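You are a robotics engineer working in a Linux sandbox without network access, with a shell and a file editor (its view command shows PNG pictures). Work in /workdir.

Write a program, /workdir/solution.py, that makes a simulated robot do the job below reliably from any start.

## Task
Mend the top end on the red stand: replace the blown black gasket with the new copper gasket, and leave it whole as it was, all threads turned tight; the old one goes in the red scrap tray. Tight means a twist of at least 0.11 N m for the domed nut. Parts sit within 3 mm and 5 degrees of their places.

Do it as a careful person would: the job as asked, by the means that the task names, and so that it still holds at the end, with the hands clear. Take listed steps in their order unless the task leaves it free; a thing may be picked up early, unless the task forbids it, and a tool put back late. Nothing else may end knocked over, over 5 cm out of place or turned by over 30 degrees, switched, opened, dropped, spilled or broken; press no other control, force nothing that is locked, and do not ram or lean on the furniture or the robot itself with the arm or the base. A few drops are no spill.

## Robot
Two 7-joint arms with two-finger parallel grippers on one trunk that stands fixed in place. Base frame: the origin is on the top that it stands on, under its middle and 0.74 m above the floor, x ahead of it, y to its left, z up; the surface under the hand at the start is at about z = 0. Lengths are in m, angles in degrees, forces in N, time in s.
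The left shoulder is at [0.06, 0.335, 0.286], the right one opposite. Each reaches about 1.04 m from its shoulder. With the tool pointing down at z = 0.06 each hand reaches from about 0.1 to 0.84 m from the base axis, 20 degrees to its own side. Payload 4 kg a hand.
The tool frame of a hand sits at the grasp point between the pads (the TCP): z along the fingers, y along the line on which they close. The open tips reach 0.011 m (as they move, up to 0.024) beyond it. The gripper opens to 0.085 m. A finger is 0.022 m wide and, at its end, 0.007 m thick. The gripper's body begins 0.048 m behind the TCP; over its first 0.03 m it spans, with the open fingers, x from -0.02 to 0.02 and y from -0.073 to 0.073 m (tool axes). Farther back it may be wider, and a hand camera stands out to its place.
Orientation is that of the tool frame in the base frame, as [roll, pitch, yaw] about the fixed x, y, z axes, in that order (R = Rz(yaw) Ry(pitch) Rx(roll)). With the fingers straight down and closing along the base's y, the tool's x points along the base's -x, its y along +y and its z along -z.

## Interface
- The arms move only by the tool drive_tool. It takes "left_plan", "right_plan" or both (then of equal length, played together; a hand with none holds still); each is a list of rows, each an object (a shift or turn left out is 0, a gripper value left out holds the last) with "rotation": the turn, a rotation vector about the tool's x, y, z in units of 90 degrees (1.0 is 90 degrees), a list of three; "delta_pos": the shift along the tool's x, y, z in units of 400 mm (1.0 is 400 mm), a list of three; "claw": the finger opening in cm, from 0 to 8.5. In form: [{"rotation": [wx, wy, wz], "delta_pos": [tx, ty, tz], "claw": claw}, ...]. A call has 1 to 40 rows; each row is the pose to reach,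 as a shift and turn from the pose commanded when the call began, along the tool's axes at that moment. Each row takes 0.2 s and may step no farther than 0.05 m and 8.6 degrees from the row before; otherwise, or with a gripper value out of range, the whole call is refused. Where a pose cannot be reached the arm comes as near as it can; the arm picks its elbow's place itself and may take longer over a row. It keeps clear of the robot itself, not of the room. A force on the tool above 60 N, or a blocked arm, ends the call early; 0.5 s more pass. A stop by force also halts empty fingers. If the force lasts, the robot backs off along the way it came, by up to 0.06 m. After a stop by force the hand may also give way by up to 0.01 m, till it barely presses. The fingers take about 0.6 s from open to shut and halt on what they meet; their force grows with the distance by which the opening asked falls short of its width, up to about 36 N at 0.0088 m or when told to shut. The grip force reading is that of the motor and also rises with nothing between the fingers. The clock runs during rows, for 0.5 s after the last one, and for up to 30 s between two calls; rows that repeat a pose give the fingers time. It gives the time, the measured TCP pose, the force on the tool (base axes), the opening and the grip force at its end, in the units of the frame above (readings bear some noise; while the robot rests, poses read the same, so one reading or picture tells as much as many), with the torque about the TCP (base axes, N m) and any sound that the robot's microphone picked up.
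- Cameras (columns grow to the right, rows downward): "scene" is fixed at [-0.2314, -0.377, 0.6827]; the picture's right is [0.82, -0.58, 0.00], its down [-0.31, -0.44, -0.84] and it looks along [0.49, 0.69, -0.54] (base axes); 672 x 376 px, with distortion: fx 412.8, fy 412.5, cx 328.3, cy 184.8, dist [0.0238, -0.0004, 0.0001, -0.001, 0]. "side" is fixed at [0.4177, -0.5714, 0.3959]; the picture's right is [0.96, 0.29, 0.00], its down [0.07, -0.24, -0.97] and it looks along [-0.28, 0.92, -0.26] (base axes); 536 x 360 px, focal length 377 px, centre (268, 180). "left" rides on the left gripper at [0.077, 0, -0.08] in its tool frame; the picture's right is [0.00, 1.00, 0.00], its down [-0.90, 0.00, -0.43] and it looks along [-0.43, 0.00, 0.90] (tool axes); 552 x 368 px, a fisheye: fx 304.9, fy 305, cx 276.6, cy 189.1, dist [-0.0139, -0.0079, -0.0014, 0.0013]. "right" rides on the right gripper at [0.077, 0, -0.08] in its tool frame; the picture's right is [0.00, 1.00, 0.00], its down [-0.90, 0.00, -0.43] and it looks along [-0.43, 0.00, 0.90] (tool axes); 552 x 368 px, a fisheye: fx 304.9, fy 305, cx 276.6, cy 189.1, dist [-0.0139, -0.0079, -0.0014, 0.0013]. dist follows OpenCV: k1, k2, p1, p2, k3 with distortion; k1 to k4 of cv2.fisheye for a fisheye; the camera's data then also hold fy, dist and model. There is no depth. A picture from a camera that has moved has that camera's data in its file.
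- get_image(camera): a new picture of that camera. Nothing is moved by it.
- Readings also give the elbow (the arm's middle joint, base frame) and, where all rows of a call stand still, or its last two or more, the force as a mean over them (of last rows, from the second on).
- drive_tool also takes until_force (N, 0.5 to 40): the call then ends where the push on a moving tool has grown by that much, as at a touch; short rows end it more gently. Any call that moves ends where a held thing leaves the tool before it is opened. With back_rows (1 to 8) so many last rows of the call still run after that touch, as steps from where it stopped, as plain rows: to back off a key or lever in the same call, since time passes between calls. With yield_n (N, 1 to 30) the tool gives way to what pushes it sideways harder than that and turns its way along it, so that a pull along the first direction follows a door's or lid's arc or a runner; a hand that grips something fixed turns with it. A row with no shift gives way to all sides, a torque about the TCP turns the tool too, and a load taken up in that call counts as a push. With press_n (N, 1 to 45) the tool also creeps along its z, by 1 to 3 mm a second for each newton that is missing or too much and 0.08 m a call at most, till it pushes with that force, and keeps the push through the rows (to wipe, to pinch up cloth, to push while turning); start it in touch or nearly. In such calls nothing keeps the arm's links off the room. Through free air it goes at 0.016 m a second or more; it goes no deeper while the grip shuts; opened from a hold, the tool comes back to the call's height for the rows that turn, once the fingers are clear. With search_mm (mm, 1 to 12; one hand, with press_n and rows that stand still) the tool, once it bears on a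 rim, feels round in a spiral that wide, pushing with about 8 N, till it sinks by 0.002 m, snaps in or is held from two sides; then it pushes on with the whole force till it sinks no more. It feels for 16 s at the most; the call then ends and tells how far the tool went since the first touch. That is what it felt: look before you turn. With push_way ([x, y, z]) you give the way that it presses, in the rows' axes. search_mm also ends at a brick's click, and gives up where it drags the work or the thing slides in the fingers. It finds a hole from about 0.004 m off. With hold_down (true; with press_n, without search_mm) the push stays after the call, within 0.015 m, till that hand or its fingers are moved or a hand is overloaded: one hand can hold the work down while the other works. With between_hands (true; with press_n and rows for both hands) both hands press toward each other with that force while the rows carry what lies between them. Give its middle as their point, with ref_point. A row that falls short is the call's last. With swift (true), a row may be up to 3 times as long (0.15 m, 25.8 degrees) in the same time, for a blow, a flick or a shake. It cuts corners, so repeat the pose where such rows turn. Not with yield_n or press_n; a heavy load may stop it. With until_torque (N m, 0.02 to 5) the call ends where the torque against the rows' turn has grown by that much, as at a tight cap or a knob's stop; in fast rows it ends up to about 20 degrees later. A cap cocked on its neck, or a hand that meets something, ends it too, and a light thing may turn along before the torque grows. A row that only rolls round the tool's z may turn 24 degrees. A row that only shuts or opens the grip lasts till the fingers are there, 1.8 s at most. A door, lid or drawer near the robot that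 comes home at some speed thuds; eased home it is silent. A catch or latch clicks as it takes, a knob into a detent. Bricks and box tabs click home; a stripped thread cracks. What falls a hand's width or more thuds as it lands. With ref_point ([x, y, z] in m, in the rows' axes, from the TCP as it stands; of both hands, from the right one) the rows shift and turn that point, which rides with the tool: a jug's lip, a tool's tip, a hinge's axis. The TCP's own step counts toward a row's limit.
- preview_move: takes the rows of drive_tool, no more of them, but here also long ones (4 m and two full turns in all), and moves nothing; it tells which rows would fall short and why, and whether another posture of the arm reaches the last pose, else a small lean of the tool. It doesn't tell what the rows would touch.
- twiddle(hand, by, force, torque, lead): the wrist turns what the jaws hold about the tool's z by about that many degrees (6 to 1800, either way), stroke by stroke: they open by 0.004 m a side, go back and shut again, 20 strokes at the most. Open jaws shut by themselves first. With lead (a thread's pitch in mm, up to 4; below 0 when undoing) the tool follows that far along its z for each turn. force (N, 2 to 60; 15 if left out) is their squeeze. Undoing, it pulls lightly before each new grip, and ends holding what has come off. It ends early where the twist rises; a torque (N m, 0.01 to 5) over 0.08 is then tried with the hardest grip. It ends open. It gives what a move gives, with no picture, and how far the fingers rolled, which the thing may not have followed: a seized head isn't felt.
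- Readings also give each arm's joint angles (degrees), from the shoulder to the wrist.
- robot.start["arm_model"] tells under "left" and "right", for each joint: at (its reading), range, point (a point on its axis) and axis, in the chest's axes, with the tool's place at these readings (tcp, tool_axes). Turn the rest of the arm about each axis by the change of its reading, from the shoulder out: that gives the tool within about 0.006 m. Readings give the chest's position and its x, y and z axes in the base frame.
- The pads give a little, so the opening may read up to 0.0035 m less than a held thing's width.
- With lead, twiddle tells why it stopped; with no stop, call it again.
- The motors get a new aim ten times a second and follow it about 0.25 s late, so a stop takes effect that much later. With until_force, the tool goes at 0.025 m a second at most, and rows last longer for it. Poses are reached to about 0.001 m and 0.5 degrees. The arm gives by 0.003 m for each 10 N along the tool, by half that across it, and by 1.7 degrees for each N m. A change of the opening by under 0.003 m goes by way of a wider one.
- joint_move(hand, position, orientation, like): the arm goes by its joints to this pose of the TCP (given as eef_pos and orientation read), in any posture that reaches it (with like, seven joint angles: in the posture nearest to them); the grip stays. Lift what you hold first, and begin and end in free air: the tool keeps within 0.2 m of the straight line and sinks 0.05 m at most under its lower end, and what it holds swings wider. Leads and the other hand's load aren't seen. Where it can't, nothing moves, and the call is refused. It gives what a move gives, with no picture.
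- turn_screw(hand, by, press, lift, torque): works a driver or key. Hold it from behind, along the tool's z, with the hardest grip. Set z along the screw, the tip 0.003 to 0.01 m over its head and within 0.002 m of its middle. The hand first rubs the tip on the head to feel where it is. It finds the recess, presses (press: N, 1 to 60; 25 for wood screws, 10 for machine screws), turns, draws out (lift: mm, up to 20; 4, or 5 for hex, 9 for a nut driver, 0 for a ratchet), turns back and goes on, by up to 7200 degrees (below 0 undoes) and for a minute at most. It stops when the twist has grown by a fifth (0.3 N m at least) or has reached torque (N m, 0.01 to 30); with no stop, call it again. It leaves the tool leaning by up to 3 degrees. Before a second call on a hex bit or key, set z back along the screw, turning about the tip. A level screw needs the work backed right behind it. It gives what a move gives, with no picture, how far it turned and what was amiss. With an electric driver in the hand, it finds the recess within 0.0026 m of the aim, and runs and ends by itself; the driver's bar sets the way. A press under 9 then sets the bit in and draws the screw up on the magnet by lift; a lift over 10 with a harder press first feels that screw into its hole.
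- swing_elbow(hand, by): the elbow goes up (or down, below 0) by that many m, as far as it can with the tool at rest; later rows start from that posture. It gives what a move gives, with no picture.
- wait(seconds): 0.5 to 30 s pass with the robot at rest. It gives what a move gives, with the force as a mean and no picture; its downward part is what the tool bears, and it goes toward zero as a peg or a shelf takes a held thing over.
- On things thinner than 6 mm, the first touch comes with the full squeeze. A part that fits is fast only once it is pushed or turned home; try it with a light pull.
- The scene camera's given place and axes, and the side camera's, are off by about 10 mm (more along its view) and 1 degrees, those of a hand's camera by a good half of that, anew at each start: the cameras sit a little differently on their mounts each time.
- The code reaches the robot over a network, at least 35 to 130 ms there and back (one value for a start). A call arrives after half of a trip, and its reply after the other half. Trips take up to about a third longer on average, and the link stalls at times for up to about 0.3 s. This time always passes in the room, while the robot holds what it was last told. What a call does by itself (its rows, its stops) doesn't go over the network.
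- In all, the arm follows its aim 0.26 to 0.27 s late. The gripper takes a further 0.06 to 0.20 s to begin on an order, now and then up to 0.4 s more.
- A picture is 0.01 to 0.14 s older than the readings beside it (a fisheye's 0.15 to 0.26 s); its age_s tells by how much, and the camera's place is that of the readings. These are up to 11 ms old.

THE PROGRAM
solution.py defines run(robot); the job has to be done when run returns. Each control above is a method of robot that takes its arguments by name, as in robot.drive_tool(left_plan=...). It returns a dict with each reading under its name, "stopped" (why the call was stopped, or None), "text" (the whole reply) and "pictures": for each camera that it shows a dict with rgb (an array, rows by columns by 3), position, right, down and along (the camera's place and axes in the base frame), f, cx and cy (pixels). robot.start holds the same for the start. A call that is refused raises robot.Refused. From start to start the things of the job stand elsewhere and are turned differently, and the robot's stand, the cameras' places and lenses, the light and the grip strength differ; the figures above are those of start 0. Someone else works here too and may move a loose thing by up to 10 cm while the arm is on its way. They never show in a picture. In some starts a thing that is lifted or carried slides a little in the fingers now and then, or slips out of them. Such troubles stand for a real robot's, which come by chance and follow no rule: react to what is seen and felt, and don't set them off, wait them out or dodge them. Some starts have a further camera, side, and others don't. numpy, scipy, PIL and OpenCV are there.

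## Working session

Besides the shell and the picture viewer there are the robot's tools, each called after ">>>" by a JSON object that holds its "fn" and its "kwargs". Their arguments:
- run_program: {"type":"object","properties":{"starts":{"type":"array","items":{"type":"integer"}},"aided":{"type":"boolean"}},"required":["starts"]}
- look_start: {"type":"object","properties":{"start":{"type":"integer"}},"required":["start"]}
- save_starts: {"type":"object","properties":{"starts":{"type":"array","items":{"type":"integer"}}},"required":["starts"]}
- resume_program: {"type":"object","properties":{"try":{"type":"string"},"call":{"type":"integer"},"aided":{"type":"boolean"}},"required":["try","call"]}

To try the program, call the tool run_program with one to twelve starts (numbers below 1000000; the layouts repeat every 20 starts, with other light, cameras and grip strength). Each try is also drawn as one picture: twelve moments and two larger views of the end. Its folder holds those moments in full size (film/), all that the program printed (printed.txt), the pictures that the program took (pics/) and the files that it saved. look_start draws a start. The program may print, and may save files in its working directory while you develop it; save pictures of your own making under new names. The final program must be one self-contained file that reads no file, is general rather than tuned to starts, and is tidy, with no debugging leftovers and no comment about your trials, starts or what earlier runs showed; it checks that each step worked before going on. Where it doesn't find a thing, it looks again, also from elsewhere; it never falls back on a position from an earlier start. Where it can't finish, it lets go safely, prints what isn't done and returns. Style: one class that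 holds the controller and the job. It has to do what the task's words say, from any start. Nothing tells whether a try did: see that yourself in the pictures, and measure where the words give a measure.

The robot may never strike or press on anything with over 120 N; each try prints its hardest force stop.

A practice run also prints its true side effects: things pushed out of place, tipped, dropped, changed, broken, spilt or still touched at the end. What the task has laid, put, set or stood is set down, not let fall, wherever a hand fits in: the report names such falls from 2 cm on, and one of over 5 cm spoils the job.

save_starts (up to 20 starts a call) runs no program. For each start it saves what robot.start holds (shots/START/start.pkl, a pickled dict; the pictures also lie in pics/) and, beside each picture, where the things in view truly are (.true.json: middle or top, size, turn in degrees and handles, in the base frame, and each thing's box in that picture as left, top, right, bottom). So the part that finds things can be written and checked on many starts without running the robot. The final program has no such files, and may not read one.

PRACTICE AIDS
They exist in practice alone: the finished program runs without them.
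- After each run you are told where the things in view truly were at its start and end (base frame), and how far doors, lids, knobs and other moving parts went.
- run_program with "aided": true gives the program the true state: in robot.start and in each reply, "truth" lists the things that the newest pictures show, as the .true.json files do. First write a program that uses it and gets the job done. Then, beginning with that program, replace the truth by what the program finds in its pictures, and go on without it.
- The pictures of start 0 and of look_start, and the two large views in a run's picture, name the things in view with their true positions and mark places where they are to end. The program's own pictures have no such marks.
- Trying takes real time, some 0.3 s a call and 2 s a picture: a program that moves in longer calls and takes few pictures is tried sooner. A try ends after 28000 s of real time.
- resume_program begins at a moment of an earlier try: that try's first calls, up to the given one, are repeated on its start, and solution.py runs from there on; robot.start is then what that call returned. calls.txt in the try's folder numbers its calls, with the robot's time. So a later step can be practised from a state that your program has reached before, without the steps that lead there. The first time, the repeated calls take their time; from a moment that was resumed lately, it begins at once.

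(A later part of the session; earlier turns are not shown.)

>>> {"fn": "run_program", "kwargs": {"starts": [48,47,57,64,61,60,31,39], "aided": true}}

```text
start 48: the program ran to its end; ended at 796 s after 334 calls; force stops 1, the hardest at 69 N; side effects: none; picture: runs/014_start48/film.png
truly, at the start (base frame, m): new copper gasket middle [0.315, 0.127, 0.021], turned -95.0 degrees; finned cylinder head middle [0.184, 0.259, 0.129], turned -90.0 degrees; camshaft middle [0.185, 0.265, 0.151], turned -90.0 degrees; rocker carrier middle [0.185, 0.255, 0.162], turned -90.0 degrees; domed nut middle [0.161, 0.284, 0.182], turned -90.0 degrees; domed nut middle [0.209, 0.284, 0.182], turned -90.0 degrees; domed nut middle [0.161, 0.226, 0.182], turned -90.0 degrees; domed nut middle [0.209, 0.226, 0.182], turned -90.0 degrees; blown black gasket middle [0.185, 0.245, 0.097], turned -90.0 degrees; scrap tray top [0.172, 0.065, 0.004], turned -90.0 degrees; top end leaflet middle [0.498, 0.257, 0.133], turned -89.0 degrees; steel parts pan middle [0.315, 0.43, 0.008], turned -90.0 degrees
truly, at the end (base frame, m): new copper gasket middle [0.186, 0.244, 0.097], turned -90.0 degrees; finned cylinder head middle [0.184, 0.259, 0.129], turned -90.0 degrees; camshaft middle [0.184, 0.266, 0.151], turned -90.0 degrees; rocker carrier middle [0.184, 0.256, 0.162], turned -90.0 degrees; domed nut middle [0.013, 0.19, 0.009], turned 90.0 degrees; domed nut middle [-0.033, 0.211, 0.009], turned 120.0 degrees; domed nut middle [-0.021, 0.145, 0.009], turned -119.0 degrees; domed nut middle [0.209, 0.226, 0.188], turned -74.0 degrees; blown black gasket middle [0.173, 0.074, 0.005], turned -90.0 degrees; scrap tray top [0.172, 0.065, 0.004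], turned -90.0 degrees; wooden gasket rest middle [0.317, 0.142, 0.01], turned -95.0 degrees; red scrap tray middle [0.172, 0.065, 0.012], turned -90.0 degrees; top end leaflet middle [0.498, 0.257, 0.133], turned -89.0 degrees; steel parts pan middle [0.315, 0.43, 0.008], turned -90.0 degrees; beige shorts middle [0.037, 0.761, 0.028], its own corners (two of the hem, then the upper outer ends) [[-0.037, 0.753, 0.001], [0.053, 0.854, 0.002], [0.003, 0.811, 0.023], [0.137, 0.8, 0.001]], the middle of its top edge [0.099, 0.815, 0.017], 20% lying open; long steel sleeve middle [0.175, -0.105, 0.02], turned -90.0 degrees
Stopped: stopped in row 6 (right hand): the force on the tool passed its limit at 69 N (the readings are from after the stop); the commanded pose is now the measured one. Not done: screw on the nuts, check that the nuts are tight, inspect the work.

start 47: the program ran to its end; ended at 633 s after 278 calls; force stops 0; side effects: none; picture: runs/014_start47/film.png
truly, at the start (base frame, m): new copper gasket middle [0.412, 0.085, 0.021], turned -90.0 degrees; finned cylinder head middle [0.284, 0.209, 0.129], turned -90.0 degrees; camshaft middle [0.285, 0.215, 0.151], turned -90.0 degrees; rocker carrier middle [0.285, 0.205, 0.162], turned -90.0 degrees; domed nut middle [0.261, 0.234, 0.182], turned -90.0 degrees; domed nut middle [0.309, 0.234, 0.182], turned -90.0 degrees; domed nut middle [0.261, 0.176, 0.182], turned -90.0 degrees; domed nut middle [0.309, 0.176, 0.182], turned -90.0 degrees; blown black gasket middle [0.285, 0.195, 0.097], turned -90.0 degrees; scrap tray top [0.272, 0.015, 0.004], turned -90.0 degrees; steel parts pan middle [0.415, 0.38, 0.008], turned -90.0 degrees
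truly, at the end (base frame, m): new copper gasket middle [0.412, 0.085, 0.021], turned -90.0 degrees; finned cylinder head middle [0.133, 0.138, 0.032], turned -90.0 degrees; camshaft middle [0.135, 0.145, 0.054], turned -90.0 degrees; rocker carrier middle [0.135, 0.135, 0.065], turned -90.0 degrees; domed nut middle [0.398, 0.263, 0.009], turned -105.0 degrees; domed nut middle [0.248, 0.329, 0.009], turned 0.0 degrees; domed nut middle [0.453, 0.206, 0.009], turned 121.0 degrees; domed nut middle [0.396, 0.204, 0.009], turned -75.0 degrees; blown black gasket middle [0.266, 0.025, 0.005], turned -94.0 degrees; scrap tray top [0.275, 0.016, 0.004], turned -90.0 degrees; red scrap tray middle [0.275, 0.016, 0.012], turned -90.0 degrees; long steel sleeve middle [0.275, -0.155, 0.02], turned -90.0 degrees; black starter ratchet middle [0.35, -0.15, 0.005], turned -90.0 degrees; wooden gasket rest middle [0.412, 0.1, 0.01], turned -90.0 degrees; ramp plate middle [0.45, -0.15, 0.007], turned -90.0 degrees; finned sheave middle [0.29, -0.26, 0.013], turned -90.0 degrees
Stopped: the old gasket does not get into the tray. Not done: put the old gasket in the scrap tray, lay the new gasket, put the head back, screw on the nuts, check that the nuts are tight, inspect the work.

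start 57: the program ran to its end; ended at 665 s after 270 calls; force stops 0; side effects: none; picture: runs/014_start57/film.png
truly, at the start (base frame, m): new copper gasket middle [0.306, -0.109, 0.021], turned -101.0 degrees; finned cylinder head middle [0.184, 0.108, 0.129], turned -90.0 degrees; camshaft middle [0.185, 0.115, 0.151], turned -90.0 degrees; rocker carrier middle [0.185, 0.105, 0.162], turned -90.0 degrees; domed nut middle [0.161, 0.134, 0.182], turned -90.0 degrees; domed nut middle [0.209, 0.134, 0.182], turned -90.0 degrees; domed nut middle [0.161, 0.076, 0.182], turned -90.0 degrees; domed nut middle [0.209, 0.076, 0.182], turned -90.0 degrees; blown black gasket middle [0.185, 0.095, 0.097], turned -90.0 degrees; scrap tray top [0.172, -0.085, 0.004], turned -90.0 degrees; top end leaflet middle [0.496, 0.034, 0.133], turned -87.0 degrees; wooden gasket rest middle [0.309, -0.094, 0.01], turned -101.0 degrees; steel parts pan middle [0.315, 0.28, 0.008], turned -90.0 degrees
truly, at the end (base frame, m): new copper gasket middle [0.308, -0.109, 0.021], turned -104.0 degrees; finned cylinder head middle [0.319, 0.106, 0.032], turned -90.0 degrees; camshaft middle [0.32, 0.113, 0.054], turned -90.0 degrees; rocker carrier middle [0.32, 0.103, 0.065], turned -90.0 degrees; domed nut middle [0.186, 0.229, 0.009], turned 0.0 degrees; domed nut middle [0.283, 0.01, 0.009], turned -45.0 degrees; domed nut middle [0.031, 0.166, 0.009], turned 90.0 degrees; domed nut middle [0.074, 0.142, 0.009], turned 90.0 degrees; blown black gasket middle [0.174, -0.091, 0.005], turned 90.0 degrees; scrap tray top [0.172, -0.085, 0.004], turned -90.0 degrees; wooden gasket rest middle [0.309, -0.094, 0.01], turned -101.0 degrees; black starter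 ratchet middle [0.25, -0.25, 0.005], turned -90.0 degrees; ramp plate middle [0.35, -0.25, 0.007], turned -90.0 degrees; long steel sleeve middle [0.175, -0.255, 0.02], turned -90.0 degrees; red scrap tray middle [0.172, -0.085, 0.012], turned -90.0 degrees; top end leaflet middle [0.496, 0.034, 0.133], turned -87.0 degrees
Stopped: the new gasket does not go onto its seat. Not done: lay the new gasket, put the head back, screw on the nuts, check that the nuts are tight, inspect the work.

start 64: the program ran to its end; ended at 683 s after 293 calls; force stops 1, the hardest at 66 N; side effects: none; picture: runs/014_start64/film.png
truly, at the start (base frame, m): new copper gasket middle [0.313, -0.055, 0.021], turned -88.0 degrees; finned cylinder head middle [0.184, 0.108, 0.129], turned -90.0 degrees; camshaft middle [0.185, 0.115, 0.151], turned -90.0 degrees; rocker carrier middle [0.185, 0.105, 0.162], turned -90.0 degrees; domed nut middle [0.161, 0.134, 0.182], turned -90.0 degrees; domed nut middle [0.209, 0.134, 0.182], turned -90.0 degrees; domed nut middle [0.161, 0.076, 0.182], turned -90.0 degrees; domed nut middle [0.209, 0.076, 0.182], turned -90.0 degrees; blown black gasket middle [0.185, 0.095, 0.097], turned -90.0 degrees; scrap tray top [0.172, -0.085, 0.004], turned -90.0 degrees; top end leaflet middle [0.501, 0.054, 0.133], turned -85.0 degrees; wooden gasket rest middle [0.313, -0.039, 0.01], turned -88.0 degrees; steel parts pan middle [0.315, 0.28, 0.008], turned -90.0 degrees; ramp plate middle [0.35, -0.25, 0.007], turned -90.0 degrees; red scrap tray middle [0.172, -0.085, 0.012], turned -90.0 degrees; black starter ratchet middle [0.25, -0.25, 0.005], turned -90.0 degrees
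truly, at the end (base frame, m): new copper gasket middle [0.185, 0.095, 0.097], turned -90.0 degrees; finned cylinder head middle [0.185, 0.109, 0.129], turned -90.0 degrees; camshaft middle [0.185, 0.115, 0.151], turned -90.0 degrees; rocker carrier middle [0.185, 0.105, 0.162], turned -90.0 degrees; domed nut middle [0.184, 0.229, 0.009], turned 0.0 degrees; domed nut middle [0.031, 0.165, 0.009], turned 90.0 degrees; domed nut middle [0.222, 0.27, 0.009], turned 30.0 degrees; domed nut middle [0.209, 0.076, 0.188], turned -80.0 degrees; blown black gasket middle [0.172, -0.093, 0.005], turned 89.0 degrees; scrap tray top [0.172, -0.085, 0.004], turned -90.0 degrees; wooden gasket rest middle [0.313, -0.039, 0.01], turned -88.0 degrees; red scrap tray middle [0.172, -0.085, 0.012], turned -90.0 degrees; top end leaflet middle [0.501, 0.054, 0.133], turned -85.0 degrees; steel parts pan middle [0.315, 0.28, 0.008], turned -90.0 degrees; beige shorts middle [0.038, 0.611, 0.028], its own corners (two of the hem, then the upper outer ends) [[-0.037, 0.603, 0.001], [0.053, 0.704, 0.002], [0.003, 0.661, 0.023], [0.137, 0.65, 0.001]], the middle of its top edge [0.099, 0.665, 0.017], 20% lying open; long steel sleeve middle [0.175, -0.255, 0.02], turned -90.0 degrees
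Stopped: stopped in row 6 (right hand): the force on the tool passed its limit at 66 N (the readings are from after the stop); the commanded pose is now the measured one. Not done: screw on the nuts, check that the nuts are tight, inspect the work.

start 61: the program ran to its end; ended at 1184 s after 472 calls; force stops 0; side effects: none; picture: runs/014_start61/film.png
truly, at the start (base frame, m): new copper gasket middle [0.415, -0.07, 0.021], turned -90.0 degrees; finned cylinder head middle [0.284, 0.108, 0.129], turned -90.0 degrees; camshaft middle [0.285, 0.115, 0.151], turned -90.0 degrees; rocker carrier middle [0.285, 0.105, 0.162], turned -90.0 degrees; domed nut middle [0.261, 0.134, 0.182], turned -90.0 degrees; domed nut middle [0.309, 0.134, 0.182], turned -90.0 degrees; domed nut middle [0.261, 0.076, 0.182], turned -90.0 degrees; domed nut middle [0.309, 0.076, 0.182], turned -90.0 degrees; blown black gasket middle [0.285, 0.095, 0.097], turned -90.0 degrees; scrap tray top [0.281, -0.058, 0.004], turned -99.0 degrees; wooden gasket rest middle [0.415, -0.055, 0.01], turned -90.0 degrees; red scrap tray middle [0.281, -0.058, 0.012], turned -99.0 degrees; top end leaflet middle [0.596, 0.035, 0.133], turned -86.0 degrees; long steel sleeve middle [0.275, -0.255, 0.02], turned -90.0 degrees; black starter ratchet middle [0.35, -0.25, 0.005], turned -90.0 degrees; ramp plate middle [0.45, -0.25, 0.007], turned -90.0 degrees
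truly, at the end (base frame, m): new copper gasket middle [0.284, 0.094, 0.097], turned -90.0 degrees; finned cylinder head middle [0.284, 0.109, 0.129], turned -90.0 degrees; camshaft middle [0.285, 0.115, 0.151], turned -90.0 degrees; rocker carrier middle [0.285, 0.105, 0.162], turned -90.0 degrees; domed nut middle [0.261, 0.134, 0.182], turned 128.0 degrees; domed nut middle [0.309, 0.134, 0.182], turned 121.0 degrees; domed nut middle [0.261, 0.076, 0.182], turned 101.0 degrees; domed nut middle [0.309, 0.076, 0.182], turned 122.0 degrees; blown black gasket middle [0.282, -0.048, 0.005], turned -99.0 degrees; scrap tray top [0.281, -0.058, 0.004], turned -99.0 degrees; red scrap tray middle [0.281, -0.058, 0.012], turned -99.0 degrees; steel parts pan middle [0.415, 0.28, 0.008], turned -90.0 degrees; wooden gasket rest middle [0.415, -0.055, 0.01], turned -90.0 degrees; beige shorts middle [0.138, 0.611, 0.028], its own corners (two of the hem, then the upper outer ends) [[0.063, 0.603, 0.001], [0.153, 0.704, 0.002], [0.103, 0.661, 0.023], [0.237, 0.65, 0.001]], the middle of its top edge [0.199, 0.665, 0.017], 20% lying open; top end leaflet middle [0.596, 0.035, 0.133], turned -86.0 degrees
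nut 1 is tight: 0.21 N m
nut 2 is tight: 0.20 N m
nut 3 is tight: 0.21 N m
nut 4 is tight: 0.22 N m
The top end is mended.

start 60: the program ran to its end; ended at 861 s after 342 calls; force stops 1, the hardest at 60 N; side effects: none; picture: runs/014_start60/film.png
truly, at the start (base frame, m): new copper gasket middle [0.328, 0.023, 0.021], turned -78.0 degrees; finned cylinder head middle [0.184, 0.208, 0.129], turned -90.0 degrees; camshaft middle [0.185, 0.215, 0.151], turned -90.0 degrees; rocker carrier middle [0.185, 0.205, 0.162], turned -90.0 degrees; domed nut middle [0.161, 0.234, 0.182], turned -90.0 degrees; domed nut middle [0.209, 0.234, 0.182], turned -90.0 degrees; domed nut middle [0.161, 0.176, 0.182], turned -90.0 degrees; domed nut middle [0.209, 0.176, 0.182], turned -90.0 degrees; blown black gasket middle [0.185, 0.195, 0.097], turned -90.0 degrees; scrap tray top [0.172, 0.015, 0.004], turned -90.0 degrees; top end leaflet middle [0.511, 0.147, 0.133], turned -94.0 degrees; wooden gasket rest middle [0.325, 0.038, 0.01], turned -78.0 degrees; ramp plate middle [0.35, -0.15, 0.007], turned -90.0 degrees; black starter ratchet middle [0.25, -0.15, 0.005], turned -90.0 degrees; red scrap tray middle [0.172, 0.015, 0.012], turned -90.0 degrees; long steel sleeve middle [0.175, -0.155, 0.02], turned -90.0 degrees
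truly, at the end (base frame, m): new copper gasket middle [0.186, 0.195, 0.097], turned -90.0 degrees; finned cylinder head middle [0.185, 0.209, 0.129], turned -90.0 degrees; camshaft middle [0.186, 0.215, 0.151], turned -90.0 degrees; rocker carrier middle [0.184, 0.205, 0.162], turned -90.0 degrees; domed nut middle [0.161, 0.234, 0.187], turned -63.0 degrees; domed nut middle [0.027, 0.173, 0.009], turned 120.0 degrees; domed nut middle [-0.017, 0.204, 0.009], turned -134.0 degrees; domed nut middle [0.209, 0.176, 0.182], turned 147.0 degrees; blown black gasket middle [0.173, 0.024, 0.005], turned -90.0 degrees; scrap tray top [0.172, 0.015, 0.004], turned -90.0 degrees; steel parts pan middle [0.315, 0.38, 0.008], turned -90.0 degrees; red scrap tray middle [0.172, 0.015, 0.012], turned -90.0 degrees; wooden gasket rest middle [0.325, 0.038, 0.01], turned -78.0 degrees; beige shorts middle [0.038, 0.711, 0.028], its own corners (two of the hem, then the upper outer ends) [[-0.037, 0.703, 0.001], [0.053, 0.804, 0.002], [0.003, 0.761, 0.023], [0.137, 0.75, 0.001]], the middle of its top edge [0.099, 0.765, 0.017], 20% lying open; top end leaflet middle [0.511, 0.147, 0.133], turned -94.0 degrees
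Stopped: stopped in row 5 (right hand): the force on the tool passed its limit at 60 N (the readings are from after the stop); the commanded pose is now the measured one. Not done: screw on the nuts, check that the nuts are tight, inspect the work.

start 31: the program ran to its end; ended at 626 s after 228 calls; force stops 0; side effects: none; picture: runs/014_start31/film.png
truly, at the start (base frame, m): new copper gasket middle [0.415, -0.05, 0.021], turned -100.0 degrees; finned cylinder head middle [0.284, 0.158, 0.129], turned -90.0 degrees; camshaft middle [0.285, 0.165, 0.151], turned -90.0 degrees; rocker carrier middle [0.285, 0.155, 0.162], turned -90.0 degrees; domed nut middle [0.261, 0.184, 0.182], turned -90.0 degrees; domed nut middle [0.309, 0.184, 0.182], turned -90.0 degrees; domed nut middle [0.261, 0.126, 0.182], turned -90.0 degrees; domed nut middle [0.309, 0.126, 0.182], turned -90.0 degrees; blown black gasket middle [0.285, 0.145, 0.097], turned -90.0 degrees; scrap tray top [0.272, -0.035, 0.004], turned -90.0 degrees; wooden gasket rest middle [0.418, -0.035, 0.01], turned -100.0 degrees; red scrap tray middle [0.272, -0.035, 0.012], turned -90.0 degrees; top end leaflet middle [0.587, 0.115, 0.133], turned -90.0 degrees; steel parts pan middle [0.415, 0.33, 0.008], turned -90.0 degrees; black starter ratchet middle [0.35, -0.2, 0.005], turned -90.0 degrees; long steel sleeve middle [0.275, -0.205, 0.02], turned -90.0 degrees
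truly, at the end (base frame, m): new copper gasket middle [0.415, -0.05, 0.021], turned -100.0 degrees; finned cylinder head middle [0.418, 0.158, 0.033], turned -90.0 degrees; camshaft middle [0.42, 0.164, 0.055], turned -90.0 degrees; rocker carrier middle [0.42, 0.154, 0.066], turned -90.0 degrees; domed nut middle [0.284, 0.277, 0.009], turned 0.0 degrees; domed nut middle [0.175, 0.215, 0.009], turned 151.0 degrees; domed nut middle [0.174, 0.095, 0.009], turned 90.0 degrees; domed nut middle [0.174, 0.155, 0.009], turned 120.0 degrees; blown black gasket middle [0.431, 0.163, 0.001], turned -84.0 degrees; scrap tray top [0.272, -0.035, 0.004], turned -90.0 degrees; red scrap tray middle [0.272, -0.035, 0.012], turned -90.0 degrees; wooden gasket rest middle [0.418, -0.035, 0.01], turned -100.0 degrees; top end leaflet middle [0.587, 0.115, 0.133], turned -90.0 degrees; beige shorts middle [0.138, 0.661, 0.028], its own corners (two of the hem, then the upper outer ends) [[0.063, 0.653, 0.001], [0.153, 0.754, 0.002], [0.103, 0.711, 0.023], [0.237, 0.7, 0.001]], the middle of its top edge [0.199, 0.715, 0.017], 20% lying open; long steel sleeve middle [0.275, -0.205, 0.02], turned -90.0 degrees; steel parts pan middle [0.415, 0.33, 0.008], turned -90.0 degrees
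Stopped: the old gasket does not get into the tray. Not done: put the old gasket in the scrap tray, lay the new gasket, put the head back, screw on the nuts, check that the nuts are tight, inspect the work.

start 39: the program ran to its end; ended at 1132 s after 455 calls; force stops 0; side effects: none; picture: runs/014_start39/film.png
truly, at the start (base frame, m): new copper gasket middle [0.389, -0.083, 0.021], turned -73.0 degrees; finned cylinder head middle [0.234, 0.108, 0.129], turned -90.0 degrees; camshaft middle [0.235, 0.115, 0.151], turned -90.0 degrees; rocker carrier middle [0.235, 0.105, 0.162], turned -90.0 degrees; domed nut middle [0.211, 0.134, 0.182], turned -90.0 degrees; domed nut middle [0.259, 0.134, 0.182], turned -90.0 degrees; domed nut middle [0.211, 0.076, 0.182], turned -90.0 degrees; domed nut middle [0.259, 0.076, 0.182], turned -90.0 degrees; blown black gasket middle [0.235, 0.095, 0.097], turned -90.0 degrees; scrap tray top [0.222, -0.085, 0.004], turned -90.0 degrees; top end leaflet middle [0.554, 0.035, 0.133], turned -90.0 degrees; wooden gasket rest middle [0.384, -0.069, 0.01], turned -73.0 degrees; ramp plate middle [0.4, -0.25, 0.007], turned -90.0 degrees
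truly, at the end (base frame, m): new copper gasket middle [0.235, 0.095, 0.097], turned -90.0 degrees; finned cylinder head middle [0.233, 0.109, 0.129], turned -90.0 degrees; camshaft middle [0.235, 0.115, 0.151], turned -90.0 degrees; rocker carrier middle [0.235, 0.106, 0.162], turned -90.0 degrees; domed nut middle [0.211, 0.134, 0.182], turned 131.0 degrees; domed nut middle [0.259, 0.134, 0.182], turned 122.0 degrees; domed nut middle [0.211, 0.076, 0.182], turned 126.0 degrees; domed nut middle [0.259, 0.076, 0.182], turned 120.0 degrees; blown black gasket middle [0.22, -0.093, 0.005], turned 89.0 degrees; scrap tray top [0.222, -0.085, 0.004], turned -90.0 degrees; red scrap tray middle [0.222, -0.085, 0.012], turned -90.0 degrees; steel parts pan middle [0.365, 0.28, 0.008], turned -90.0 degrees; wooden gasket rest middle [0.384, -0.069, 0.01], turned -73.0 degrees; beige shorts middle [0.088, 0.611, 0.028], its own corners (two of the hem, then the upper outer ends) [[0.013, 0.603, 0.001], [0.103, 0.704, 0.002], [0.053, 0.661, 0.023], [0.187, 0.65, 0.001]], the middle of its top edge [0.149, 0.665, 0.017], 20% lying open; top end leaflet middle [0.554, 0.035, 0.133], turned -90.0 degrees
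nut 1 is tight: 0.28 N m
nut 2 is tight: 0.20 N m
nut 3 is tight: 0.23 N m
nut 4 is tight: 0.26 N m
The top end is mended.
```

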